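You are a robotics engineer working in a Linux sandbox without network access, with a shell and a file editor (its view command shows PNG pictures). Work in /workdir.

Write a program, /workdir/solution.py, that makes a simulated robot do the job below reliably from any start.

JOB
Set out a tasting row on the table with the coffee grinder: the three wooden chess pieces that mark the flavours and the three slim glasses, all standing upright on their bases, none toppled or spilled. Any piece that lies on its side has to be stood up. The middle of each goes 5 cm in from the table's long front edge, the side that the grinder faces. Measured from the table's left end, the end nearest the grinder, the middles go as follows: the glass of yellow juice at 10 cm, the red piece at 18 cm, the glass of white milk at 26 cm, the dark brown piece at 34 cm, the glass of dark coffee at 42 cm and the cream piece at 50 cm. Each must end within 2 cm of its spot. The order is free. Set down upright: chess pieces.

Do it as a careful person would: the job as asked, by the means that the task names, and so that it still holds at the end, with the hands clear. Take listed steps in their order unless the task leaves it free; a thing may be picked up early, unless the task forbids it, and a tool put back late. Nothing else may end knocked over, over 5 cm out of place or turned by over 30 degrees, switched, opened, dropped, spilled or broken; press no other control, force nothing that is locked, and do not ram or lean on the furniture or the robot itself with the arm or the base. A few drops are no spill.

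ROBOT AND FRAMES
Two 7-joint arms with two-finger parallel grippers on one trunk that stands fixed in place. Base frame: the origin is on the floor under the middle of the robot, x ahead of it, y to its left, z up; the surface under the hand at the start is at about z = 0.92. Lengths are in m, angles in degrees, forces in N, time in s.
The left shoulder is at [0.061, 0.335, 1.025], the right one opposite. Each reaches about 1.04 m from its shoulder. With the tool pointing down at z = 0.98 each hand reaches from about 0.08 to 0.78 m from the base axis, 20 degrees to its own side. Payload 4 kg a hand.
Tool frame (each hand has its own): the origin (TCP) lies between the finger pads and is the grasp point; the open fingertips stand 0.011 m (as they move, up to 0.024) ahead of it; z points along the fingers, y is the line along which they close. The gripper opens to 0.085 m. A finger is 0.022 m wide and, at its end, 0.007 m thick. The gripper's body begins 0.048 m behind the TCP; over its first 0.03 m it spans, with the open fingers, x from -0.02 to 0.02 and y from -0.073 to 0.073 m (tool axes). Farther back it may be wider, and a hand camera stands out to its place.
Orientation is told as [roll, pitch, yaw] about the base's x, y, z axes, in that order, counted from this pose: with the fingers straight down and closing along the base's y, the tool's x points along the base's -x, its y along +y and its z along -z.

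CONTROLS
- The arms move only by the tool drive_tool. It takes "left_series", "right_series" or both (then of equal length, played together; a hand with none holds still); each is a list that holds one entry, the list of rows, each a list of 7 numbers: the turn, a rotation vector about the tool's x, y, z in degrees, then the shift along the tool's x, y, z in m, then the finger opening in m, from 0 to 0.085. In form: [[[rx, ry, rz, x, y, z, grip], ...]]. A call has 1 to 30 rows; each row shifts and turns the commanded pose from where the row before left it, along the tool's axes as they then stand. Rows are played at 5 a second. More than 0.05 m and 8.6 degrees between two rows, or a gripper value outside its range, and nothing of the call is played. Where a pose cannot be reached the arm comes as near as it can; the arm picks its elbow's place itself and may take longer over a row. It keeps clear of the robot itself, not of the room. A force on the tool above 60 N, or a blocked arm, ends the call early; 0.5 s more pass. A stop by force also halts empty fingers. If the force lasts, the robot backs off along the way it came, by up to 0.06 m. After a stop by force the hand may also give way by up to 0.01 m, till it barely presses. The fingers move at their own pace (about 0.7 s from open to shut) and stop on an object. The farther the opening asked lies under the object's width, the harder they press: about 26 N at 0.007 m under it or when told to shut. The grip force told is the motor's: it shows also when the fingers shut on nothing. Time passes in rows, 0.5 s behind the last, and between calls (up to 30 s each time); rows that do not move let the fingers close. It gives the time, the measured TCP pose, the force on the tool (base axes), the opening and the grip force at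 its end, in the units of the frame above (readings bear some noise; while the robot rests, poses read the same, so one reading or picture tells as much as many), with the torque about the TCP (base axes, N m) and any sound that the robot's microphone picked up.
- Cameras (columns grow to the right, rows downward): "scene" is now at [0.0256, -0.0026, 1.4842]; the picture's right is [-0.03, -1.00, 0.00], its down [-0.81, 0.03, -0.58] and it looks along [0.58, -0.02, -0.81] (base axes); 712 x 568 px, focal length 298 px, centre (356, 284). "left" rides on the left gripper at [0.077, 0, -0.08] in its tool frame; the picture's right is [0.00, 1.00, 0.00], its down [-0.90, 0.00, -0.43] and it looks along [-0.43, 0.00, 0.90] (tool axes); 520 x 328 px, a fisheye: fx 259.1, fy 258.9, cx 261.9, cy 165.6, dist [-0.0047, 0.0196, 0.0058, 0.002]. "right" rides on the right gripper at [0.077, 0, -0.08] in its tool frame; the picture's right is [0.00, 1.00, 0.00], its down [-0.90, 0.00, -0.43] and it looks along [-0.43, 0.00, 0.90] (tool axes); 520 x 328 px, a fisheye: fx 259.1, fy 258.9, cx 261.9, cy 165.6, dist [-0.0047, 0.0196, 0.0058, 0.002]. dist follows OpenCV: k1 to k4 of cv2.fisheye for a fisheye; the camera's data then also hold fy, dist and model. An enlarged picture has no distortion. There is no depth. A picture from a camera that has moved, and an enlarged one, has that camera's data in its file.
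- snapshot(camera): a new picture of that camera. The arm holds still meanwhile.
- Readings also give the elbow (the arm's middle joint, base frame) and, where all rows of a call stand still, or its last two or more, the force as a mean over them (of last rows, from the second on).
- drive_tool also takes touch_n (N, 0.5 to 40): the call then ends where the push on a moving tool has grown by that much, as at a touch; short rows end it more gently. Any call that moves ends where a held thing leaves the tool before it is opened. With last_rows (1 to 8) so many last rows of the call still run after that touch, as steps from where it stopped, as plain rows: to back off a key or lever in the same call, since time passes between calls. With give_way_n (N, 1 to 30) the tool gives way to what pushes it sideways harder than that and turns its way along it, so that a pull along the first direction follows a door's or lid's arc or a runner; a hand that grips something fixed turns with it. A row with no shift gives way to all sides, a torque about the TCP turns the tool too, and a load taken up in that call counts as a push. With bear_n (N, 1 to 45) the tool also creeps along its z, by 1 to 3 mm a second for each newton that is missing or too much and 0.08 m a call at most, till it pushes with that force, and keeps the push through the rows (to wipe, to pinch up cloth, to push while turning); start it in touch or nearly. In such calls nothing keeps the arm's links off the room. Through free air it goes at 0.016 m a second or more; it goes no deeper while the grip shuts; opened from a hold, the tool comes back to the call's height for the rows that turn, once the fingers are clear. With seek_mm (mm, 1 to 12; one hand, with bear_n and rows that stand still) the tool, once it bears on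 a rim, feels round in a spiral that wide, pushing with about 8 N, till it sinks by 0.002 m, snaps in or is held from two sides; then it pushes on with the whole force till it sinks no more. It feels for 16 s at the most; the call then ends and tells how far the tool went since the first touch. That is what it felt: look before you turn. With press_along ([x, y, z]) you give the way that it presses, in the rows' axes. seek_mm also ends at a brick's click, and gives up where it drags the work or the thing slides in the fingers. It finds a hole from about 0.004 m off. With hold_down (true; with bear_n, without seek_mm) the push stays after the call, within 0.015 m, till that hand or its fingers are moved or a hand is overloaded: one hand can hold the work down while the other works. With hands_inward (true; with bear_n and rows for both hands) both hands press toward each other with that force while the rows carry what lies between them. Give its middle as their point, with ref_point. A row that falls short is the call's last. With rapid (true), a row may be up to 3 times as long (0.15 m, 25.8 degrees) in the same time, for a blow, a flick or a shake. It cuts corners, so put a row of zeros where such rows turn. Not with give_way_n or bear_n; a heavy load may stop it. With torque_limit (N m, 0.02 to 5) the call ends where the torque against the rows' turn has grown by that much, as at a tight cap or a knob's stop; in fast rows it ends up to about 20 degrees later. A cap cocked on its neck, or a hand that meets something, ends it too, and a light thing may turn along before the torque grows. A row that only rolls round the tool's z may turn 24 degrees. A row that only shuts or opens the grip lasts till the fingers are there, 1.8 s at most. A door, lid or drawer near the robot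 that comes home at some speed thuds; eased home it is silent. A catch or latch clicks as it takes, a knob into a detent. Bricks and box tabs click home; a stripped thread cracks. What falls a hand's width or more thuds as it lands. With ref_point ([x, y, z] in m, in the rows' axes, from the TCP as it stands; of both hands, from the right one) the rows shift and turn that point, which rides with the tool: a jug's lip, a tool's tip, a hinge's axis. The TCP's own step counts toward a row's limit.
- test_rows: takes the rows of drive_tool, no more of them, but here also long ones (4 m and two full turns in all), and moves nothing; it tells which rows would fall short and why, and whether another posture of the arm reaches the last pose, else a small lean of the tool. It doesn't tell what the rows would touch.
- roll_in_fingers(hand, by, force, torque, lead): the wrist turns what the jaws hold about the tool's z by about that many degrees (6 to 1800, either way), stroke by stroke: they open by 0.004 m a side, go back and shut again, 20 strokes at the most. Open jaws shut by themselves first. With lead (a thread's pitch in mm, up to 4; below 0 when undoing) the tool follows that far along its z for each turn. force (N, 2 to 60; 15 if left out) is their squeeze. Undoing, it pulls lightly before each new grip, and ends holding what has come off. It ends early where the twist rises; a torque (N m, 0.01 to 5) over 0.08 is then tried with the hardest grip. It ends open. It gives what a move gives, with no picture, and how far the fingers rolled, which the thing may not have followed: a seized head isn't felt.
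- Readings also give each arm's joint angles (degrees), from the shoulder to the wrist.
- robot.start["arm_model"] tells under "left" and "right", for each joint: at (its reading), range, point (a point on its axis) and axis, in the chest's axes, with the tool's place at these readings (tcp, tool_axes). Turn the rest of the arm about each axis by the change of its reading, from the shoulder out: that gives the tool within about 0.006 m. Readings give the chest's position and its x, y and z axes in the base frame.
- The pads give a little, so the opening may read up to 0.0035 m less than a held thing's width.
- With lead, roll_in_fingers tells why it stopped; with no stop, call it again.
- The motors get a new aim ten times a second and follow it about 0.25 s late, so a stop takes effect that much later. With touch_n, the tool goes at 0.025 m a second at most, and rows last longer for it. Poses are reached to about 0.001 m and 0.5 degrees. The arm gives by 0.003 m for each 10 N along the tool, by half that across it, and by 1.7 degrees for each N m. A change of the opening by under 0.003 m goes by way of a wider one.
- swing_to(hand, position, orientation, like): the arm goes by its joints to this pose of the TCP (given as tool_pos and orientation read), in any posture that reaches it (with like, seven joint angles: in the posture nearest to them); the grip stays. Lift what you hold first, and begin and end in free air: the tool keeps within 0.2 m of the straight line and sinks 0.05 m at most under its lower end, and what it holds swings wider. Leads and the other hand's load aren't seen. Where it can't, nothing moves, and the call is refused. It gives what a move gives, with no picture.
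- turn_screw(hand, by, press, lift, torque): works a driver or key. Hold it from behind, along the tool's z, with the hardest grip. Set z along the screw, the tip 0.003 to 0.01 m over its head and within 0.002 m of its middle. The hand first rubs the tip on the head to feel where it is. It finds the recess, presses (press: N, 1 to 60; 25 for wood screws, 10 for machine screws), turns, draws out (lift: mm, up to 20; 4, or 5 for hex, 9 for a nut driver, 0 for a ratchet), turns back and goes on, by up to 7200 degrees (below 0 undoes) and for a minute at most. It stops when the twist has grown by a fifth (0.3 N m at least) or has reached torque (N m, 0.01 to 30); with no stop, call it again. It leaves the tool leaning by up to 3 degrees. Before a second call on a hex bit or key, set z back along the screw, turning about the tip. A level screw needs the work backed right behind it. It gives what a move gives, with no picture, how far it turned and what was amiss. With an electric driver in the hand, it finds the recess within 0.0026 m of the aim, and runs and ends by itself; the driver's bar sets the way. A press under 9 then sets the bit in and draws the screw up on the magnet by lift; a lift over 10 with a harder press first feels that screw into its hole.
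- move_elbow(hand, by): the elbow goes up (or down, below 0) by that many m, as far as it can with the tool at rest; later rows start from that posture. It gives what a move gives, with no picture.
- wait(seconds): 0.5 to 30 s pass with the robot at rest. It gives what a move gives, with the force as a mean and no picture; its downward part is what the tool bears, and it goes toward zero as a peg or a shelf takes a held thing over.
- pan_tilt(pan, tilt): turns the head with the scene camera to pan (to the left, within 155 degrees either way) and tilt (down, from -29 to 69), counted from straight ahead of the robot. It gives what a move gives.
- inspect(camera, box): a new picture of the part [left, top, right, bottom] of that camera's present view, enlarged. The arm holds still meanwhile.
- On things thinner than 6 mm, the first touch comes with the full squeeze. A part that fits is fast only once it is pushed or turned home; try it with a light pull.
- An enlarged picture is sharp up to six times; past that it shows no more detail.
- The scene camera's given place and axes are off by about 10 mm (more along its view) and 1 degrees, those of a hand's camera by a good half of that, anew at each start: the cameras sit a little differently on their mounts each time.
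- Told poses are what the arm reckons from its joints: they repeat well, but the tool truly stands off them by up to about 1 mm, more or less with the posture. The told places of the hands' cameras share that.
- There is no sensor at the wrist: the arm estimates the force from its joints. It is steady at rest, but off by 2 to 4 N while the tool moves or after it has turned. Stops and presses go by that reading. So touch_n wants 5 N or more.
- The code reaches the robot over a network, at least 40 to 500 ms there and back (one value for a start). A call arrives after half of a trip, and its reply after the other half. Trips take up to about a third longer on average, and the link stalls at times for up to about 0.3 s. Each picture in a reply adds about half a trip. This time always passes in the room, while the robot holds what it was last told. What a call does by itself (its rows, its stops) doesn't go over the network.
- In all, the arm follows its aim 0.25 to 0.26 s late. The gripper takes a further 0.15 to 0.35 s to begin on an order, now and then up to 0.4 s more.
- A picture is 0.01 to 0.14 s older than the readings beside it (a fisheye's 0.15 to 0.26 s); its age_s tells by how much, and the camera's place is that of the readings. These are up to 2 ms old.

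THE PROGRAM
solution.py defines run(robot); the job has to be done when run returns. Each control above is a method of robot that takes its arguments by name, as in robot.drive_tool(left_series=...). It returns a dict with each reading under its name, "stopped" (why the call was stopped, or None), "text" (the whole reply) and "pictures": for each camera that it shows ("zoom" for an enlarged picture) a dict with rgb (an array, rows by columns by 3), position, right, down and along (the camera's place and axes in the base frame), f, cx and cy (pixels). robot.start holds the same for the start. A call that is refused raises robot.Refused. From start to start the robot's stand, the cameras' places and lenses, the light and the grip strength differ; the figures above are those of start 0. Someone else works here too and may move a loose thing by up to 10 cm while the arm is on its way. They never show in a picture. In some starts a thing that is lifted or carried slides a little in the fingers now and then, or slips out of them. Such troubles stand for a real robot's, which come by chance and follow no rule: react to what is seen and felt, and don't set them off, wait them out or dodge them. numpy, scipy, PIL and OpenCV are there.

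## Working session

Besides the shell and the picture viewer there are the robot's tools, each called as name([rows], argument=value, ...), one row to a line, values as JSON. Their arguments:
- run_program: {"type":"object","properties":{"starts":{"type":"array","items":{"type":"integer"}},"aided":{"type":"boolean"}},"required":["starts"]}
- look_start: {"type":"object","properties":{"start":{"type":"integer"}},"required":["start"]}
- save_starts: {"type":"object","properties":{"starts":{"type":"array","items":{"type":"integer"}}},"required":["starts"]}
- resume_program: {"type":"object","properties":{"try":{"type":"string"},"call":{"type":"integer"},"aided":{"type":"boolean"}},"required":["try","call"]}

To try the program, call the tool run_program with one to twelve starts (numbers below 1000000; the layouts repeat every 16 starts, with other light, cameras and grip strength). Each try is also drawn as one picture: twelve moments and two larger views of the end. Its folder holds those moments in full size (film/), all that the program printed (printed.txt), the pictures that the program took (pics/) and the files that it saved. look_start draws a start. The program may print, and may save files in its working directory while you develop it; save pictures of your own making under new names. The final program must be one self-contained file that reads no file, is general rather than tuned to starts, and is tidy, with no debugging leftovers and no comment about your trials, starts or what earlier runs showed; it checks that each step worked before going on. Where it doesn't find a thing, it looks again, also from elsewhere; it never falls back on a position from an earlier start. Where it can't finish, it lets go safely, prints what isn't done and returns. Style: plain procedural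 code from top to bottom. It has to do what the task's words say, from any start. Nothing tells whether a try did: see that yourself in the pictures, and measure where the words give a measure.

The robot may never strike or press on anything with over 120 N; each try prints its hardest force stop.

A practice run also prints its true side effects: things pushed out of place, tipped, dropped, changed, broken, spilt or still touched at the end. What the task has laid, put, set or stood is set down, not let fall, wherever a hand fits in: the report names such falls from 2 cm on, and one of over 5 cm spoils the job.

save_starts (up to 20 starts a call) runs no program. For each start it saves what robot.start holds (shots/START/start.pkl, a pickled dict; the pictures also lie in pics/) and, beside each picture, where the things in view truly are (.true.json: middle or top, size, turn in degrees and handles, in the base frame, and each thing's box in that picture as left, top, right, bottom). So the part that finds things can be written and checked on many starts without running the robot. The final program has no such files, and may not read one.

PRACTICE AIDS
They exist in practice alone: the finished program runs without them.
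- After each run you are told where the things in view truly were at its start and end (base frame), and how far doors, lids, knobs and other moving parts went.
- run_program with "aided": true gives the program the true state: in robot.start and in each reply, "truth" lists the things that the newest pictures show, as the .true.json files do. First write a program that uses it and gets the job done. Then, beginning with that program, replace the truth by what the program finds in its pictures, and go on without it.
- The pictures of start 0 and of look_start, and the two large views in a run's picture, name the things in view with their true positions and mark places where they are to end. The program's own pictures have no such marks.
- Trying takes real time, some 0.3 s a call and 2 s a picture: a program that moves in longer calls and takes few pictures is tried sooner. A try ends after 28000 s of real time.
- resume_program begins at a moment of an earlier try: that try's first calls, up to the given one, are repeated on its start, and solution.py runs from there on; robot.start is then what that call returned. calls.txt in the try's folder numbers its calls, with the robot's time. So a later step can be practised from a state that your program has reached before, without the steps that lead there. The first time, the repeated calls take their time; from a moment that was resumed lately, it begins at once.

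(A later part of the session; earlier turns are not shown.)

```bash
cd /workdir && sed -n 900,1322p solution.py
```

```text
    """The hand, its camera and the wrist as spheres (x, y, z, radius) in the tool frame."""
    half = opening / 2
    side = [(x, half + 0.004, z, 0.006) for x in (-0.006, 0.006) for z in (0.018, 0.008, -0.002)]
    side += [(0, half + 0.011, -0.016, 0.013), (0, half + 0.02, -0.034, 0.017), (0, 0.022, -0.066, 0.02),
             (0, 0.04 + half / 3, -0.06, 0.02), (0, 0.045, -0.088, 0.022), (0.055, 0.025, -0.155, 0.027)]
    centre = [(0.081, 0, -0.09, 0.029), (0, 0, -0.105, 0.038)]
    centre += [(0, 0, -z, 0.046) for z in (0.15, 0.19, 0.23, 0.27, 0.31)]
    return np.vstack([side, np.array(side) * [1, -1, 1, 1], centre])


def load_spheres(name, held):
    return np.column_stack([held[0] + body(name)[:, :1] * held[1], body(name)[:, 1]])


def surroundings(w, name):
    return cKDTree(np.vstack([w.obstacles, surfaces(w, [other for other in ROW if other != name])]))


def carried(poses, points):
    return poses[:, None, :3] + np.einsum("nij,kj->nki", tool_axes(poses), points)


def gaps(w, around, poses, spheres):
    """For each pose, the least room between the spheres and their surroundings."""
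    centres, radii = carried(poses, spheres[:, :3]), spheres[:, 3]
    room = np.column_stack([around.query(centres[:, i], distance_upper_bound=radius + 0.025)[0]
                            for i, radius in enumerate(radii)])
    length, depth = table_coordinates(w, centres)
    to_machine = np.hypot(np.maximum(WORK_LENGTH - length, 0), np.maximum(0.08 - depth, 0))
    to_table = np.hypot(centres[..., 2] - TABLE_Z, np.minimum(depth, 0)) + 0.004
    to_table[:, spheres[:, 2] > -0.05] = np.inf  # fingers and load are meant to come down to it
    return (np.minimum.reduce([room, to_machine, to_table, WORK_DEPTH - depth]) - radii).min(1)


def tightness(gap):
    """A cost that is nothing with 2 cm of room, 4 at a touch and steep beyond."""
    return 4 * np.maximum(1 - gap / 0.02, 0) ** 3


def strain(hand, poses):
    """A cost for each pose that rises toward the limits of the arm, with its elbow up."""
    pointing = tool_axes(poses)[:, :, 2]
    reach = poses[:, :3] - HAND_LENGTH * pointing - shoulder(hand)
    span = np.linalg.norm(reach, axis=1)
    forward = reach / span[:, None]
    upward = UP - forward * forward[:, 2:]
    upward /= np.linalg.norm(upward, axis=1, keepdims=True)
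    dip = np.arccos(np.clip((FOREARM ** 2 + span ** 2 - UPPER_ARM ** 2) / (2 * FOREARM * span), -1, 1))[:, None]
    bend = np.degrees(np.arccos(np.clip(((np.cos(dip) * forward - np.sin(dip) * upward) * pointing).sum(1), -1, 1)))
    twist = np.abs(poses[:, 3] - bearing(hand, poses[:, :3]))
    shares = np.maximum([(0.31 - span) / 0.055, (span - 0.66) / 0.065, (bend - 100) / 17, (twist - 160) / 15], 0)
    return np.where(shares.max(0) < 1, (shares ** 2).sum(0), np.inf)


def grasp_pose(name, pose, heading, pitch):
    """Standing things are taken high up, lying pieces with the pads across their collar and head."""
    foot, axis = pose
    if upright(pose):
        return np.r_[foot + UP * (0.066 if name in GLASSES else 0.046), heading, pitch]
    heading += (heading_of(axis) - heading + 90) % 180 - 90
    axes = tool_axes([0, 0, 0, heading, pitch])
    lean = axes[:, 2] @ direction(heading_of(axis))
    point = foot + (COLLAR + 0.004 + 0.012 * lean) * axis
    fingertip_z = max(TABLE_Z + 0.0015, point[2] - 0.0105)
    z = fingertip_z - 0.024 * axes[2, 2] + 0.011 * abs(axes[2, 0])
    return np.r_[point + axes[:, 2] * (z - point[2]) / axes[2, 2], heading, pitch]


def approach(hand, name, pose, grasp):
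    """The way down: the camera over the thing, a pose between, one just short of the grasp, and the grasp."""
    over = np.r_[(middle(name, pose) - 0.045 * direction(grasp[3]))[:2], HOVER_Z, grasp[3], 15]
    wrist = over[:3] - HAND_LENGTH * tool_axes(over)[:, 2] - shoulder(hand)
    over = shifted(over, -direction(heading_of(wrist)) * np.clip(np.linalg.norm(wrist[:2]) - 0.57, 0, 0.08))
    if not upright(pose):
        near = shifted(grasp, UP * 0.035)
        return [over, (over + near) / 2, near, grasp]
    near = shifted(grasp, -tool_axes(grasp)[:, 2] * (0.08 if name in GLASSES else 0.05))
    return [over, np.r_[near[:2], max(near[2], HOVER_Z - 0.02), near[3:]], near, grasp]


def grasp_options(w, around, name):
    """(cost, hand, opening, grasp) for the ways to take the thing, best first."""
    pose = w.things[name]
    if upright(pose):
        angles = grid(np.arange(-140, 141, 20), [20, 8, 32])
    else:
        angles = grid(heading_of(pose[1]) + np.arange(-360, 361, 180), [-20, -13, 0, 11, 20])
    options = []
    for hand, (heading, pitch) in product(SIDE, angles):
        grasp = grasp_pose(name, pose, heading, pitch)
        path = between([in_line(hand, pose[0]), *approach(hand, name, pose, grasp)], 0.015, 10)
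        cost = strain(hand, path[-8:]).max()
        if np.isinf(cost):
            continue
        cost += (bearing(hand, pose[0]) / 50) ** 2
        cost += sum(np.all(np.abs(grasp - failed) < [0.01, 0.01, 0.01, 15, 5]) for failed in w.failed_grasps)
        if upright(pose):
            cost += abs(heading - bearing(hand, pose[0])) / 200 + abs(pitch - 20) / 40
        else:
            cost += 2.5 * (tool_axes(grasp)[:, 2] @ pose[1] + 0.26)  # fingers pointing to its top hold less well
        for extra, opening in zip((0, 0.4), (0.072, 0.056) if name in GLASSES else (0.042, 0.026)):
            room = gaps(w, around, path, hand_spheres(opening)).min()
            options.append((cost + extra + tightness(room), hand, opening, grasp))
    return sorted(options, key=lambda option: option[0])


def can_stand(held):
    return 0 < standing_pitch(held[1]) < 85


def release_options(w, around, name, hand, opening, grasp):
    """(cost, pose) for the ways to put the thing down: on its spot, or else somewhere in the open."""
    held = to_tool(w.things[name], grasp[:3], tool_axes(grasp))
    open_places = on_table(w, *grid(np.arange(0.1, 0.56, 0.04), [0.10, 0.14, 0.18]).T)
    index, headings = grid(np.arange(len(open_places) + 1), grasp[3] + np.arange(-300, 301, 15)).T
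    places = np.vstack([spot(w, name), open_places])[index.astype(int)]
    if can_stand(held):
        pitch, anchor = standing_pitch(held[1]), held[0]
        costs = np.where(index == 0, 0, 12 if upright(w.things[name]) else 2) + np.abs(headings - w.heading) / 200
    else:
        pitch = grasp[4] + np.sign(held[1][0]) * (LYING_RISE - rise_of(w.things[name][1]))
        places, anchor = places + UP * LYING_HEIGHT, middle(name, held)
        unchanged = np.hypot(np.linalg.norm(places - grasp[:3], axis=1) / 0.06, (headings - grasp[3]) / 40) < 1
        costs = np.where((index == 0) | unchanged, np.inf, 3.5 + 3 * w.put_down[name])
    poses = np.column_stack([places, headings, np.full(len(places), pitch)])
    poses[:, :3] -= tool_axes(poses) @ anchor
    costs = costs + strain(hand, poses) + np.abs(headings - grasp[3]) / 600
    costs += 2 * np.linalg.norm(places - spot(w, name), axis=1)
    poses, costs = poses[np.isfinite(costs)], costs[np.isfinite(costs)]
    if not len(poses):
        return []
    costs += tightness(gaps(w, around, poses, np.vstack([hand_spheres(opening), load_spheres(name, held)])))
    if not can_stand(held):
        laid = [to_world(held, pose[:3], tool_axes(pose)) for pose in poses]
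        regrasps = np.array([grasp_pose(name, pose, heading_of(pose[1]), -20) for pose in laid])
        costs += np.min([strain(either, shifted(regrasps, UP * 0.05)) for either in SIDE], axis=0)
        costs += tightness(gaps(w, around, regrasps, hand_spheres(0.06)))
    return [(costs[i], poses[i]) for i in np.argsort(costs)[:5]]


def carry_route(w, around, name, held, start, end):
    """The way from start to end that keeps the load lowest, and a cost for what it has to rise over."""
    spheres = np.vstack([hand_spheres(2 * body(name)[6, 1]), load_spheres(name, held)])
    surface = rings(body(name), *held).reshape(-1, 3)
    options = []
    for share, aside in sorted(product((0.5, 0.2, 0.8), np.arange(-3, 4) * 0.035), key=lambda pair: abs(pair[1])):
        via = shifted(start + share * (end - start), aside * direction(heading_of(end - start) + 90))
        if aside and min(table_coordinates(w, via[:3])) < 0.07:
            continue
        route = between([start, via, end], 0.011 if name in GLASSES else 0.016, 5)
        route[:, 2] += TABLE_Z + CARRY_HEIGHT - carried(route, surface)[..., 2].min(1)
        first, last = gaps(w, around, route[[0, -1]], spheres) - 0.002
        ramp = 0.001 * np.arange(len(route))
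        wanted = np.minimum(0.009, np.minimum(first + ramp, last + ramp[::-1]))
        lift = np.zeros(len(route))
        blocked = np.ones(len(route), bool)
        while blocked.any() and lift.max() < 0.125:
            raised = route + np.outer(lift, [0, 0, 1, 0, 0])
            blocked[blocked] = gaps(w, around, raised[blocked], spheres) < wanted[blocked]
            lift[blocked] += 0.004
        lift = ndimage.maximum_filter1d(lift, 3)
        route[:, 2] += lift
        cost = (lift.max() / (0.015 if name in GLASSES else 0.03)) ** 2 + 50 * blocked.sum()
        options.append((cost + len(route) / 40, cost, route))
        if not lift.any():
            break
    return min(options, key=lambda option: option[0])[1:]


def in_reach(w, hand, keys):
    path = between([hand_pose(w, hand), *keys], 0.04, 8)
    path = path[np.linspace(0, len(path) - 1, 31).round().astype(int)[1:]]
    try:
        return "every row is in reach" in w.robot.test_rows(**series(w, hand, path))["text"]
    except w.robot.Refused:
        return False


def plans_for(w, name):
    """Ways to take the thing and put it down."""
    around = surroundings(w, name)
    options = grasp_options(w, around, name)
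    plans = []
    for side in SIDE:
        for cost, hand, opening, grasp in [option for option in options if option[1] == side][:8]:
            for extra, release in release_options(w, around, name, hand, opening, grasp):
                plans.append(SimpleNamespace(cost=cost + extra, hand=hand, opening=opening,
                                             grasp=grasp, release=release, route=None))
    return plans


def choose_plan(w, name, plans, limit):
    """Brings out a hand for the cheapest plan that its arm can follow, if that costs less than the limit."""
    around = surroundings(w, name)
    while any(plan.cost < limit for plan in plans):
        plan = min((plan for plan in plans if plan.cost < limit),
                   key=lambda plan: plan.cost + (plan.hand != w.busy))
        if plan.route is None:
            held = to_tool(w.things[name], plan.grasp[:3], tool_axes(plan.grasp))
            extra, plan.route = carry_route(w, around, name, held, plan.grasp, plan.release)
            plan.cost += extra
            continue
        bring_out(w, plan.hand, w.things[name][0])
        way_down = approach(plan.hand, name, w.things[name], plan.grasp)
        if in_reach(w, plan.hand, [*way_down, *plan.route[::3], plan.release]):
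            return plan
        plan.cost = np.inf
    return None


# ---------------------------------------------------------------- handling

def has_moved(name, before, after, distance):
    return (np.linalg.norm((middle(name, before) - middle(name, after))[:2]) > distance
            or before[1] @ after[1] < np.cos(np.radians(20)))


def holding(w, hand, name):
    low, high = (0.028, 0.043) if name in GLASSES else (0.005, 0.024)
    return low < w.read[hand + "_grip_width"] < high


def get_over(w, name, plan):
    """Brings a hand's camera over the thing, following it if it is moved. Gives the plan and the view."""
    for _ in range(4):
        expected = w.things[name]
        if not glide(w, plan.hand, approach(plan.hand, name, expected, plan.grasp)[:1]):
            raise Trouble("the hand was stopped on its way")
        changed = glance_round(w, plan.hand, name)
        w.things[name], view = look_closely(w, plan.hand, name)
        if not changed and not has_moved(name, expected, w.things[name], 0.015):
            return plan, view
        plan = choose_plan(w, name, plans_for(w, name), max(plan.cost + 2, COST_LIMITS[0]))
        if not plan:
            raise Trouble("it is hard to take from where it is now")
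    raise Trouble("it does not stay in its place")


def take(w, name, plan, top_view):
    """Looks once more from close by and shuts the fingers on the thing. Gives its pose in the tool frame."""
    hand, pose = plan.hand, w.things[name]
    w.grip[hand] = plan.opening
    keys = approach(hand, name, pose, grasp_pose(name, pose, *plan.grasp[3:]))[1:3]
    if not glide(w, hand, keys, step=0.02) or not arrived(w, hand, keys[-1]):
        raise Trouble("the hand did not get near it")
    view = look_at(w, hand, pose[0] + pose[1] * (0.085 if name in GLASSES else 0.025), 0.055)
    if name in GLASSES:
        score, closer = find_rim(view, pose[0])
    else:
        closer = refine_resting([top_view, view], name, pose)[1]
        score = refine_resting([view], name, closer)[0]
    if score < 0.4 or has_moved(name, pose, closer, 0.007):
        raise Trouble("from close by it is not where it was")
    w.things[name] = closer
    grasp = grasp_pose(name, closer, *plan.grasp[3:])
    for _ in range(2):
        if glide(w, hand, [grasp], step=0.005, touch_n=7):
            break
        glide(w, hand, [shifted(hand_pose(w, hand), UP * 0.001)])
    if not arrived(w, hand, grasp):
        raise Trouble("the fingers met something on their way down")
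    set_grip(w, hand, 0.0)
    if not holding(w, hand, name):
        set_grip(w, hand, plan.opening)
        raise Trouble("the fingers missed it")
    return to_tool(closer, *tool_frame(w, hand))


def follow(w, hand, name, route):
    """Lifts the thing and takes it along the route, for as long as the fingers keep their hold.

    A glass that slides down in the fingers drags on the table and tips. It tapers,
    so the opening tells of that, and it is carried in short legs with a check after each.
    """
    width = w.read[hand + "_grip_width"]
    legs = np.split(route, range(1, len(route), 2) if name in GLASSES else [1])
    for number, leg in enumerate(legs):
        if not glide(w, hand, leg, step=0.02 if number else 0.008) or not holding(w, hand, name):
            return
        over_bare_table = leg[-1][2] < route[:, 2].min() + 0.003
        if name in GLASSES and over_bare_table and abs(w.read[hand + "_grip_width"] - width) > 0.00015:
            raise Trouble("it has slid in the fingers")


def lay_back(w, hand, route):
    """Takes a piece that is being raised back along its route, so that it cannot topple near the edge."""
    reached = np.argmin(np.abs(route[:, 4] - hand_pose(w, hand)[4]))
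    glide(w, hand, route[reached::-1], step=0.02)


def carry(w, name, plan, held):
    """Carries the thing to just over its place. Gives the pose at which it should touch down."""
    hand, release = plan.hand, plan.release.copy()
    raising = release[4] > plan.grasp[4] + 45
    if raising:
        release[4] = min(standing_pitch(held[1]), 86)
    surface = rings(body(name), *held).reshape(-1, 3)
    route = carry_route(w, surroundings(w, name), name, held, hand_pose(w, hand), release)[1]
    follow(w, hand, name, route)
    w.read.update(w.robot.wait(seconds=0.5))
    if not holding(w, hand, name):
        raise Trouble("it slipped out of the fingers")
    if not arrived(w, hand, route[-1]):
        if raising:
            lay_back(w, hand, route)
        raise Trouble("the hand did not get to the place")
    if raising:
        turned = turn_in_fingers(w, hand, name, held)
        if abs(turned) > 8:
            pitch = np.clip(release[4] + turned, 45, 86)
            if abs(release[4] + turned - pitch) > 12:
                lay_back(w, hand, route)
                raise Trouble("it has turned in the fingers")
            release[4] = pitch
            glide(w, hand, [np.r_[route[-1][:3] + UP * 0.008, release[3:]]])
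    release[2] += TABLE_Z - carried(release[None], surface)[..., 2].min()
    return release


def let_go(w, hand, opening):
    """Opens the fingers and backs them off along themselves."""
    set_grip(w, hand, opening)
    pose = hand_pose(w, hand)
    pointing = tool_axes(pose)[:, 2]
    glide(w, hand, [shifted(pose, UP * 0.02 - pointing * (0.025 - 0.04 * pointing[2]))], step=0.015)


def in_place(w, name):
    """Upright on its spot, or still seen just as it was when a close look found it there."""
    foot = w.things[name][0]
    confirmed = name in w.confirmed and np.linalg.norm(foot - w.confirmed[name]) < 0.004
    return upright(w.things[name]) and (confirmed or np.linalg.norm((foot - spot(w, name))[:2]) < TOLERANCE)


def move_thing(w, name, plan):
    """One go at a thing: it ends on its spot, or at a place from which it can be brought there."""
    seen_from_afar = w.things[name][0]
    plan, top_view = get_over(w, name, plan)
    if in_place(w, name):
        w.confirmed[name] = seen_from_afar
        return
    held = take(w, name, plan, top_view)
    try:
        release = carry(w, name, plan, held)
    except (Trouble, w.robot.Refused):
        w.things[name] = to_world(held, *tool_frame(w, plan.hand))
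        if holding(w, plan.hand, name):
            lower_to_touch(w, plan.hand, TABLE_Z + 0.03)
            let_go(w, plan.hand, plan.opening)
        raise
    touched = lower_to_touch(w, plan.hand, release[2]) or lower_to_touch(w, plan.hand, release[2])
    w.things[name] = to_world(held, *tool_frame(w, plan.hand))
    let_go(w, plan.hand, plan.opening)
    w.put_down[name] += 1
    if not touched:
        raise Trouble("it was not felt to touch the table")


def not_done(w):
    return [name for name in ROW if name in w.missing or not in_place(w, name)]


def next_job(w):
    """The first thing of the row that can be moved easily, or else with more trouble, and the plan for it."""
    names = [name for name in not_done(w) if name not in w.missing and w.goes[name] < MOST_GOES]
    plans = {}
    for limit, name in product(COST_LIMITS, names):
        if name not in plans:
            plans[name] = plans_for(w, name)
        plan = choose_plan(w, name, plans[name], limit)
        if plan:
            return name, plan
    return None, None


def label(name):
    return f"the glass of {name}" if name in GLASSES else f"the {name} piece"


def set_out_row(w):
    idle_looks = 0
    while not_done(w) and idle_looks < 2:
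        name, plan = next_job(w)
        if name:
            w.goes[name] += 1
            try:
                move_thing(w, name, plan)
            except (Trouble, w.robot.Refused) as trouble:
                print(f"Trouble with {label(name)}: {trouble}")
                w.failed_grasps.append(plan.grasp)
        else:
            idle_looks += 1
        withdraw(w)
        changes = np.abs(backdrop(w, take_stock(w)) - w.backdrop) > 0.4
        if changes.sum() > 60:
            map_obstacles(w, [survey(w, hand) for hand in SIDE])


def new_world(robot):
    """All that is known about the robot and the table, handed from step to step."""
    w = SimpleNamespace(
        robot=robot, read=dict(robot.start), grip=dict.fromkeys(SIDE, WIDE_OPEN), busy=None, cameras={},
        corner=None, heading=0.0, obstacles=None, backdrop=None, things={}, missing=list(ROW),
        goes=dict.fromkeys(ROW, 0), put_down=dict.fromkeys(ROW, 0), failed_grasps=[], confirmed={})
    for camera in ("scene", *SIDE):
        view = pinhole_view(robot.start["pictures"][camera])
        position, axes = tool_frame(w, camera) if camera in SIDE else (np.zeros(3), np.eye(3))
        w.cameras[camera] = SimpleNamespace(at=(view.at - position) @ axes, axes=axes.T @ view.axes,
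                                            offset=np.zeros(3), turn=np.eye(3), white=None)
    return w


def run(robot):
    w = new_world(robot)
    try:
        measure_scene(w)
        set_out_row(w)
    except (Trouble, robot.Refused) as trouble:
        print(f"Stopping: {trouble}")
        with suppress(robot.Refused):
            withdraw(w)
    left = not_done(w)
    print("Not done: " + ", ".join(map(label, left)) if left else "The tasting row is set out.")
```

run_program(starts=[400,401,402,403,404])

```text
start 400: the program ran to its end; ended at 703 s after 352 calls; force stops 0; side effects: none; picture: runs/036_start400/film.png
truly, at the start (base frame, m): chess queen middle [0.627, 0.292, 0.928], turned -110.0 degrees; machine table top [0.53, 0.05, 0.92], turned -90.0 degrees; chess bishop middle [0.558, -0.366, 0.931], turned 2.0 degrees; chess bishop middle [0.556, -0.066, 0.928], turned -180.0 degrees; aroma glass middle [0.58, 0.4, 0.969], turned -90.0 degrees; aroma glass middle [0.64, 0.14, 0.969], turned -90.0 degrees; aroma glass middle [0.65, 0.05, 0.969], turned -90.0 degrees; black-handled portafilter middle [0.5, -0.16, 0.941], turned -90.0 degrees; tamping mat middle [0.51, -0.22, 0.923], turned -90.0 degrees; wood-handled portafilter middle [0.5, -0.275, 0.941], turned -90.0 degrees; knock box middle [0.75, 0.28, 0.967], turned -90.0 degrees; grinder power switch middle [0.775, 0.08, 1.208], turned to 50.0 degrees (shut 0.0, open 50.0)
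truly, at the end (base frame, m): chess queen middle [0.44, 0.304, 0.947], turned 169.0 degrees; machine table top [0.53, 0.05, 0.92], turned -90.0 degrees; chess bishop middle [0.441, 0.145, 0.945], turned 97.0 degrees; chess bishop middle [0.441, -0.015, 0.945], turned 114.0 degrees; aroma glass middle [0.442, 0.385, 0.969], turned -103.0 degrees; aroma glass middle [0.441, 0.225, 0.969], turned -53.0 degrees; aroma glass middle [0.441, 0.065, 0.969], turned -44.0 degrees; espresso machine power switch middle [0.497, -0.51, 1.281], turned to 50.0 degrees (shut 0.0, open 50.0); wood-handled portafilter middle [0.5, -0.275, 0.941], turned -90.0 degrees; tamping mat middle [0.51, -0.22, 0.923], turned -90.0 degrees
truly, parts that move: grinder power switch turns from 0 (shut) to 50 (open) degrees: 50 at the start, 50 to 50 on the way, 50 at the end; espresso machine power switch turns from 0 (shut) to 50 (open) degrees: 50 at the start, 50 to 50 on the way, 50 at the end; grind key slides from 0 (shut) to 2 (open) mm: -0 at the start, -0 to -0 on the way, -0 at the end
Trouble with the glass of juice: it has slid in the fingers
Trouble with the glass of juice: it has slid in the fingers
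Trouble with the glass of milk: it has slid in the fingers
The tasting row is set out.

start 401: the program ran to its end; ended at 565 s after 313 calls; force stops 0; side effects: none; picture: runs/036_start401/film.png
truly, at the start (base frame, m): chess queen middle [0.627, 0.242, 0.928], turned -110.0 degrees; machine table top [0.53, 0.0, 0.92], turned -90.0 degrees; chess bishop middle [0.558, -0.416, 0.931], turned 2.0 degrees; chess bishop middle [0.556, -0.116, 0.928], turned -180.0 degrees; aroma glass middle [0.58, 0.35, 0.969], turned -90.0 degrees; aroma glass middle [0.64, 0.09, 0.969], turned -90.0 degrees; aroma glass middle [0.65, 0.0, 0.969], turned -90.0 degrees; black-handled portafilter middle [0.5, -0.21, 0.941], turned -90.0 degrees; tamping mat middle [0.51, -0.27, 0.923], turned -90.0 degrees; wood-handled portafilter middle [0.5, -0.325, 0.941], turned -90.0 degrees
truly, at the end (base frame, m): chess queen middle [0.44, 0.256, 0.947], turned 152.0 degrees; machine table top [0.53, 0.0, 0.92], turned -90.0 degrees; chess bishop middle [0.441, 0.093, 0.945], turned 93.0 degrees; chess bishop middle [0.438, -0.065, 0.945], turned 100.0 degrees; aroma glass middle [0.441, 0.334, 0.969], turned -89.0 degrees; aroma glass middle [0.44, 0.173, 0.969], turned -15.0 degrees; aroma glass middle [0.441, 0.015, 0.969], turned -45.0 degrees; espresso machine power switch middle [0.497, -0.56, 1.281], turned to 50.0 degrees (shut 0.0, open 50.0); wood-handled portafilter middle [0.5, -0.325, 0.941], turned -90.0 degrees; tamping mat middle [0.51, -0.27, 0.923], turned -90.0 degrees; black-handled portafilter middle [0.5, -0.21, 0.941], turned -90.0 degrees
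truly, parts that move: espresso machine power switch turns from 0 (shut) to 50 (open) degrees: 50 at the start, 50 to 50 on the way, 50 at the end; grinder power switch turns from 0 (shut) to 50 (open) degrees: 50 at the start, 50 to 50 on the way, 50 at the end; grind key slides from 0 (shut) to 2 (open) mm: -0 at the start, -0 to -0 on the way, -0 at the end
The tasting row is set out.

start 402: the program ran to its end; ended at 593 s after 328 calls; force stops 0; side effects: none; picture: runs/036_start402/film.png
truly, at the start (base frame, m): chess queen middle [0.677, 0.242, 0.928], turned -110.0 degrees; machine table top [0.58, 0.0, 0.92], turned -90.0 degrees; chess bishop middle [0.608, -0.416, 0.931], turned 2.0 degrees; chess bishop middle [0.606, -0.116, 0.928], turned -180.0 degrees; aroma glass middle [0.63, 0.35, 0.969], turned -90.0 degrees; aroma glass middle [0.69, 0.09, 0.969], turned -90.0 degrees; aroma glass middle [0.7, 0.0, 0.969], turned -90.0 degrees; black-handled portafilter middle [0.55, -0.21, 0.941], turned -90.0 degrees; tamping mat middle [0.56, -0.27, 0.923], turned -90.0 degrees; wood-handled portafilter middle [0.55, -0.325, 0.941], turned -90.0 degrees
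truly, at the end (base frame, m): chess queen middle [0.488, 0.255, 0.947], turned 151.0 degrees; machine table top [0.58, 0.0, 0.92], turned -90.0 degrees; chess bishop middle [0.488, 0.093, 0.945], turned 65.0 degrees; chess bishop middle [0.488, -0.065, 0.945], turned 99.0 degrees; aroma glass middle [0.491, 0.335, 0.969], turned -90.0 degrees; aroma glass middle [0.489, 0.175, 0.969], turned -75.0 degrees; aroma glass middle [0.492, 0.015, 0.969], turned -45.0 degrees; espresso machine power switch middle [0.547, -0.56, 1.281], turned to 50.0 degrees (shut 0.0, open 50.0); wood-handled portafilter middle [0.55, -0.325, 0.941], turned -90.0 degrees
truly, parts that move: espresso machine power switch turns from 0 (shut) to 50 (open) degrees: 50 at the start, 50 to 50 on the way, 50 at the end; grinder power switch turns from 0 (shut) to 50 (open) degrees: 50 at the start, 50 to 50 on the way, 50 at the end; grind key slides from 0 (shut) to 2 (open) mm: -0 at the start, -0 to -0 on the way, -0 at the end
The tasting row is set out.

start 403: the program ran to its end; ended at 530 s after 284 calls; force stops 0; side effects: none; picture: runs/036_start403/film.png
truly, at the start (base frame, m): chess queen middle [0.627, 0.292, 0.928], turned -110.0 degrees; machine table top [0.53, 0.05, 0.92], turned -90.0 degrees; chess bishop middle [0.558, -0.366, 0.931], turned 2.0 degrees; chess bishop middle [0.556, -0.066, 0.928], turned -180.0 degrees; aroma glass middle [0.58, 0.4, 0.969], turned -90.0 degrees; aroma glass middle [0.64, 0.14, 0.969], turned -90.0 degrees; aroma glass middle [0.65, 0.05, 0.969], turned -90.0 degrees; black-handled portafilter middle [0.5, -0.16, 0.941], turned -90.0 degrees; tamping mat middle [0.51, -0.22, 0.923], turned -90.0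 degrees; wood-handled portafilter middle [0.5, -0.275, 0.941], turned -90.0 degrees; knock box middle [0.75, 0.28, 0.967], turned -90.0 degrees; grinder power switch middle [0.776, 0.08, 1.208], turned to 50.0 degrees (shut 0.0, open 50.0)
truly, at the end (base frame, m): chess queen middle [0.439, 0.304, 0.947], turned 165.0 degrees; machine table top [0.53, 0.05, 0.92], turned -90.0 degrees; chess bishop middle [0.438, 0.144, 0.945], turned 92.0 degrees; chess bishop middle [0.441, -0.014, 0.945], turned 111.0 degrees; aroma glass middle [0.442, 0.385, 0.969], turned -90.0 degrees; aroma glass middle [0.441, 0.225, 0.969], turned -75.0 degrees; aroma glass middle [0.443, 0.063, 0.969], turned -75.0 degrees; wood-handled portafilter middle [0.5, -0.275, 0.941], turned -90.0 degrees; tamping mat middle [0.51, -0.22, 0.923], turned -90.0 degrees
truly, parts that move: grinder power switch turns from 0 (shut) to 50 (open) degrees: 50 at the start, 50 to 50 on the way, 50 at the end; espresso machine power switch turns from 0 (shut) to 50 (open) degrees: 50 at the start, 50 to 50 on the way, 50 at the end; grind key slides from 0 (shut) to 2 (open) mm: -0 at the start, -0 to -0 on the way, -0 at the end
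The tasting row is set out.

start 404: the program ran to its end; ended at 674 s after 305 calls; force stops 0; side effects: none; picture: runs/036_start404/film.png
truly, at the start (base frame, m): chess queen middle [0.627, 0.242, 0.928], turned -110.0 degrees; machine table top [0.53, 0.0, 0.92], turned -90.0 degrees; chess bishop middle [0.558, -0.416, 0.931], turned 2.0 degrees; chess bishop middle [0.556, -0.116, 0.928], turned -180.0 degrees; aroma glass middle [0.58, 0.35, 0.969], turned -90.0 degrees; aroma glass middle [0.64, 0.09, 0.969], turned -90.0 degrees; aroma glass middle [0.65, 0.0, 0.969], turned -90.0 degrees; black-handled portafilter middle [0.5, -0.21, 0.941], turned -90.0 degrees; tamping mat middle [0.51, -0.27, 0.923], turned -90.0 degrees; wood-handled portafilter middle [0.5, -0.325, 0.941], turned -90.0 degrees; grinder power switch middle [0.775, 0.03, 1.208], turned to 50.0 degrees (shut 0.0, open 50.0); grind key middle [0.797, 0.03, 1.155], slid to -0.0 (shut 0.0, open 0.002)
truly, at the end (base frame, m): chess queen middle [0.44, 0.253, 0.947], turned 154.0 degrees; machine table top [0.53, 0.0, 0.92], turned -90.0 degrees; chess bishop middle [0.438, 0.094, 0.945], turned 74.0 degrees; chess bishop middle [0.439, -0.067, 0.945], turned 101.0 degrees; aroma glass middle [0.441, 0.335, 0.969], turned -90.0 degrees; aroma glass middle [0.44, 0.174, 0.969], turned -59.0 degrees; aroma glass middle [0.44, 0.014, 0.969], turned -60.0 degrees; espresso machine power switch middle [0.497, -0.56, 1.281], turned to 50.0 degrees (shut 0.0, open 50.0); wood-handled portafilter middle [0.5, -0.325, 0.941], turned -90.0 degrees; tamping mat middle [0.51, -0.27, 0.923], turned -90.0 degrees; black-handled portafilter middle [0.5, -0.21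, 0.941], turned -90.0 degrees
truly, parts that move: grinder power switch turns from 0 (shut) to 50 (open) degrees: 50 at the start, 50 to 50 on the way, 50 at the end; grind key slides from 0 (shut) to 2 (open) mm: -0 at the start, -0 to -0 on the way, -0 at the end; espresso machine power switch turns from 0 (shut) to 50 (open) degrees: 50 at the start, 50 to 50 on the way, 50 at the end
Trouble with the glass of milk: it has slid in the fingers
The tasting row is set out.
```

View /workdir/runs/036_start400/film.png

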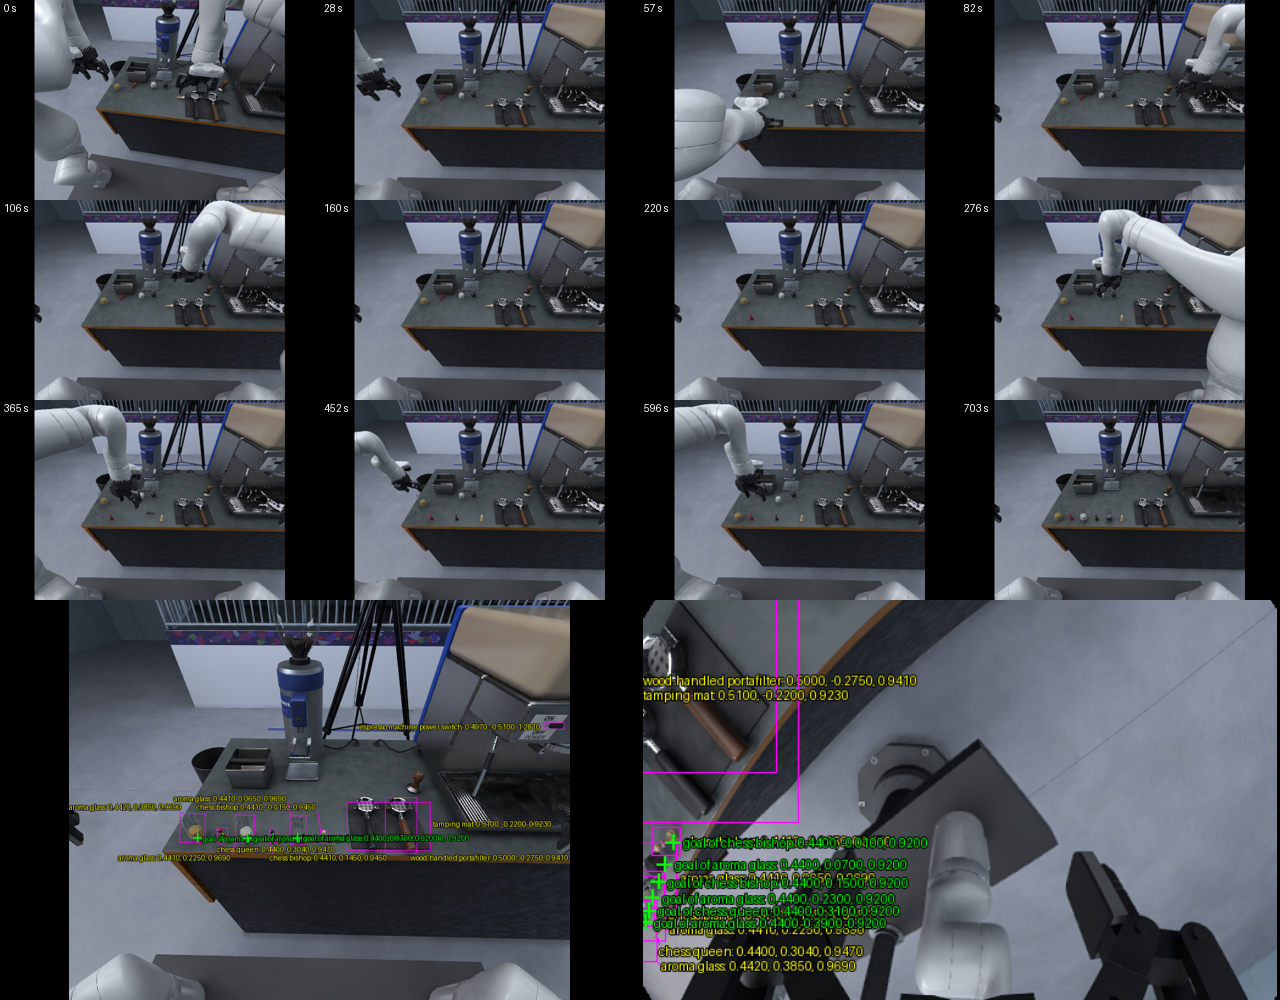

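run_program(starts=[405,406,407,408,409])

```text
start 405: the program ran to its end; ended at 637 s after 335 calls; force stops 0; side effects: none; picture: runs/037_start405/film.png
truly, at the start (base frame, m): chess queen middle [0.677, 0.242, 0.928], turned -110.0 degrees; machine table top [0.58, 0.0, 0.92], turned -90.0 degrees; chess bishop middle [0.608, -0.416, 0.931], turned 2.0 degrees; chess bishop middle [0.606, -0.116, 0.928], turned -180.0 degrees; aroma glass middle [0.63, 0.35, 0.969], turned -90.0 degrees; aroma glass middle [0.69, 0.09, 0.969], turned -90.0 degrees; aroma glass middle [0.7, 0.0, 0.969], turned -90.0 degrees; black-handled portafilter middle [0.55, -0.21, 0.941], turned -90.0 degrees; tamping mat middle [0.56, -0.27, 0.923], turned -90.0 degrees; wood-handled portafilter middle [0.55, -0.325, 0.941], turned -90.0 degrees; knock box middle [0.8, 0.23, 0.967], turned -90.0 degrees
truly, at the end (base frame, m): chess queen middle [0.49, 0.255, 0.947], turned 152.0 degrees; machine table top [0.58, 0.0, 0.92], turned -90.0 degrees; chess bishop middle [0.491, 0.096, 0.945], turned 64.0 degrees; chess bishop middle [0.489, -0.064, 0.945], turned 102.0 degrees; aroma glass middle [0.491, 0.336, 0.969], turned -91.0 degrees; aroma glass middle [0.49, 0.175, 0.969], turned -75.0 degrees; aroma glass middle [0.491, 0.015, 0.969], turned -59.0 degrees; espresso machine power switch middle [0.547, -0.56, 1.281], turned to 50.0 degrees (shut 0.0, open 50.0); wood-handled portafilter middle [0.55, -0.325, 0.941], turned -90.0 degrees
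truly, parts that move: espresso machine power switch turns from 0 (shut) to 50 (open) degrees: 50 at the start, 50 to 50 on the way, 50 at the end; grinder power switch turns from 0 (shut) to 50 (open) degrees: 50 at the start, 50 to 50 on the way, 50 at the end; grind key slides from 0 (shut) to 2 (open) mm: -0 at the start, -0 to -0 on the way, -0 at the end
The tasting row is set out.

start 406: the program ran to its end; ended at 654 s after 400 calls; force stops 0; side effects: none; picture: runs/037_start406/film.png
truly, at the start (base frame, m): chess queen middle [0.627, 0.292, 0.928], turned -110.0 degrees; machine table top [0.53, 0.05, 0.92], turned -90.0 degrees; chess bishop middle [0.558, -0.366, 0.931], turned 2.0 degrees; chess bishop middle [0.556, -0.066, 0.928], turned -180.0 degrees; aroma glass middle [0.58, 0.4, 0.969], turned -90.0 degrees; aroma glass middle [0.64, 0.14, 0.969], turned -90.0 degrees; aroma glass middle [0.65, 0.05, 0.969], turned -90.0 degrees; black-handled portafilter middle [0.5, -0.16, 0.941], turned -90.0 degrees; tamping mat middle [0.51, -0.22, 0.923], turned -90.0 degrees; wood-handled portafilter middle [0.5, -0.275, 0.941], turned -90.0 degrees; knock box middle [0.75, 0.28, 0.967], turned -90.0 degrees; grind key middle [0.797, 0.08, 1.155], slid to -0.0 (shut 0.0, open 0.002)
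truly, at the end (base frame, m): chess queen middle [0.441, 0.308, 0.947], turned 168.0 degrees; machine table top [0.53, 0.05, 0.92], turned -90.0 degrees; chess bishop middle [0.44, 0.147, 0.945], turned 87.0 degrees; chess bishop middle [0.441, -0.012, 0.945], turned 114.0 degrees; aroma glass middle [0.442, 0.386, 0.969], turned -85.0 degrees; aroma glass middle [0.441, 0.225, 0.969], turned -44.0 degrees; aroma glass middle [0.442, 0.065, 0.969], turned -51.0 degrees; espresso machine power switch middle [0.497, -0.51, 1.281], turned to 50.0 degrees (shut 0.0, open 50.0); wood-handled portafilter middle [0.5, -0.275, 0.941], turned -90.0 degrees; tamping mat middle [0.51, -0.22, 0.923], turned -90.0 degrees
truly, parts that move: grind key slides from 0 (shut) to 2 (open) mm: -0 at the start, -0 to -0 on the way, -0 at the end; espresso machine power switch turns from 0 (shut) to 50 (open) degrees: 50 at the start, 50 to 50 on the way, 50 at the end; grinder power switch turns from 0 (shut) to 50 (open) degrees: 50 at the start, 50 to 50 on the way, 50 at the end
Trouble with the glass of juice: it has slid in the fingers
Trouble with the glass of juice: it has slid in the fingers
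Trouble with the glass of juice: it has slid in the fingers
Trouble with the glass of milk: it has slid in the fingers
Trouble with the glass of coffee: it has slid in the fingers
The tasting row is set out.

start 407: the program ran to its end; ended at 508 s after 282 calls; force stops 0; side effects: none; picture: runs/037_start407/film.png
truly, at the start (base frame, m): chess queen middle [0.627, 0.242, 0.928], turned -110.0 degrees; machine table top [0.53, 0.0, 0.92], turned -90.0 degrees; chess bishop middle [0.558, -0.416, 0.931], turned 2.0 degrees; chess bishop middle [0.556, -0.116, 0.928], turned -180.0 degrees; aroma glass middle [0.58, 0.35, 0.969], turned -90.0 degrees; aroma glass middle [0.64, 0.09, 0.969], turned -90.0 degrees; aroma glass middle [0.65, 0.0, 0.969], turned -90.0 degrees; black-handled portafilter middle [0.5, -0.21, 0.941], turned -90.0 degrees; tamping mat middle [0.51, -0.27, 0.923], turned -90.0 degrees; wood-handled portafilter middle [0.5, -0.325, 0.941], turned -90.0 degrees; grinder power switch middle [0.775, 0.03, 1.208], turned to 50.0 degrees (shut 0.0, open 50.0); grind key middle [0.797, 0.03, 1.155], slid to -0.0 (shut 0.0, open 0.002)
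truly, at the end (base frame, m): chess queen middle [0.442, 0.255, 0.947], turned 152.0 degrees; machine table top [0.53, 0.0, 0.92], turned -90.0 degrees; chess bishop middle [0.44, 0.095, 0.945], turned 92.0 degrees; chess bishop middle [0.441, -0.066, 0.945], turned 96.0 degrees; aroma glass middle [0.443, 0.334, 0.969], turned -90.0 degrees; aroma glass middle [0.444, 0.174, 0.969], turned -15.0 degrees; aroma glass middle [0.442, 0.013, 0.969], turned -60.0 degrees; wood-handled portafilter middle [0.5, -0.325, 0.941], turned -90.0 degrees; tamping mat middle [0.51, -0.27, 0.923], turned -90.0 degrees; black-handled portafilter middle [0.5, -0.21, 0.941], turned -90.0 degrees
truly, parts that move: grinder power switch turns from 0 (shut) to 50 (open) degrees: 50 at the start, 50 to 50 on the way, 50 at the end; grind key slides from 0 (shut) to 2 (open) mm: -0 at the start, -0 to -0 on the way, -0 at the end
The tasting row is set out.

start 408: the program ran to its end; ended at 576 s after 349 calls; force stops 0; side effects: none; picture: runs/037_start408/film.png
truly, at the start (base frame, m): chess queen middle [0.677, 0.242, 0.928], turned -110.0 degrees; machine table top [0.58, 0.0, 0.92], turned -90.0 degrees; chess bishop middle [0.608, -0.416, 0.931], turned 2.0 degrees; chess bishop middle [0.606, -0.116, 0.928], turned -180.0 degrees; aroma glass middle [0.63, 0.35, 0.969], turned -90.0 degrees; aroma glass middle [0.69, 0.09, 0.969], turned -90.0 degrees; aroma glass middle [0.7, 0.0, 0.969], turned -90.0 degrees; black-handled portafilter middle [0.55, -0.21, 0.941], turned -90.0 degrees; tamping mat middle [0.56, -0.27, 0.923], turned -90.0 degrees; wood-handled portafilter middle [0.55, -0.325, 0.941], turned -90.0 degrees
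truly, at the end (base frame, m): chess queen middle [0.492, 0.256, 0.947], turned 154.0 degrees; machine table top [0.58, 0.0, 0.92], turned -90.0 degrees; chess bishop middle [0.489, 0.098, 0.945], turned 60.0 degrees; chess bishop middle [0.491, -0.063, 0.945], turned 104.0 degrees; aroma glass middle [0.491, 0.334, 0.969], turned -89.0 degrees; aroma glass middle [0.492, 0.175, 0.969], turned -90.0 degrees; aroma glass middle [0.49, 0.015, 0.969], turned -60.0 degrees; espresso machine power switch middle [0.547, -0.56, 1.281], turned to 50.0 degrees (shut 0.0, open 50.0); wood-handled portafilter middle [0.55, -0.325, 0.941], turned -90.0 degrees
truly, parts that move: espresso machine power switch turns from 0 (shut) to 50 (open) degrees: 50 at the start, 50 to 50 on the way, 50 at the end; grinder power switch turns from 0 (shut) to 50 (open) degrees: 50 at the start, 50 to 50 on the way, 50 at the end; grind key slides from 0 (shut) to 2 (open) mm: -0 at the start, -0 to -0 on the way, -0 at the end
Trouble with the cream piece: it slipped out of the fingers
The tasting row is set out.

start 409: the program ran to its end; ended at 3607 s after 1877 calls; force stops 0; side effects: portafilter tipped; portafilter on the floor; portafilter was pushed out of place; portafilter was pushed out of place; picture: runs/037_start409/film.png
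truly, at the start (base frame, m): chess queen middle [0.627, 0.242, 0.928], turned -110.0 degrees; machine table top [0.53, 0.0, 0.92], turned -90.0 degrees; chess bishop middle [0.558, -0.416, 0.931], turned 2.0 degrees; chess bishop middle [0.556, -0.116, 0.928], turned -180.0 degrees; aroma glass middle [0.58, 0.35, 0.969], turned -90.0 degrees; aroma glass middle [0.64, 0.09, 0.969], turned -90.0 degrees; aroma glass middle [0.65, 0.0, 0.969], turned -90.0 degrees; black-handled portafilter middle [0.5, -0.21, 0.941], turned -90.0 degrees; tamping mat middle [0.51, -0.27, 0.923], turned -90.0 degrees; wood-handled portafilter middle [0.5, -0.325, 0.941], turned -90.0 degrees; grinder power switch middle [0.775, 0.03, 1.208], turned to 50.0 degrees (shut 0.0, open 50.0)
truly, at the end (base frame, m): chess queen middle [0.441, 0.252, 0.947], turned 154.0 degrees; machine table top [0.53, 0.0, 0.92], turned -90.0 degrees; chess bishop middle [0.491, 0.009, 0.945], turned -18.0 degrees; aroma glass middle [0.443, 0.334, 0.969], turned -90.0 degrees; aroma glass middle [0.44, 0.173, 0.969], turned -14.0 degrees; aroma glass middle [0.531, 0.048, 0.969], turned 17.0 degrees; tamping mat middle [0.51, -0.27, 0.923], turned -90.0 degrees
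truly, parts that move: grinder power switch turns from 0 (shut) to 50 (open) degrees: 50 at the start, 50 to 50 on the way, 50 at the end; grind key slides from 0 (shut) to 2 (open) mm: -0 at the start, -0 to -0 on the way, -0 at the end
Not done: the cream piece, the dark piece, the glass of coffee
```

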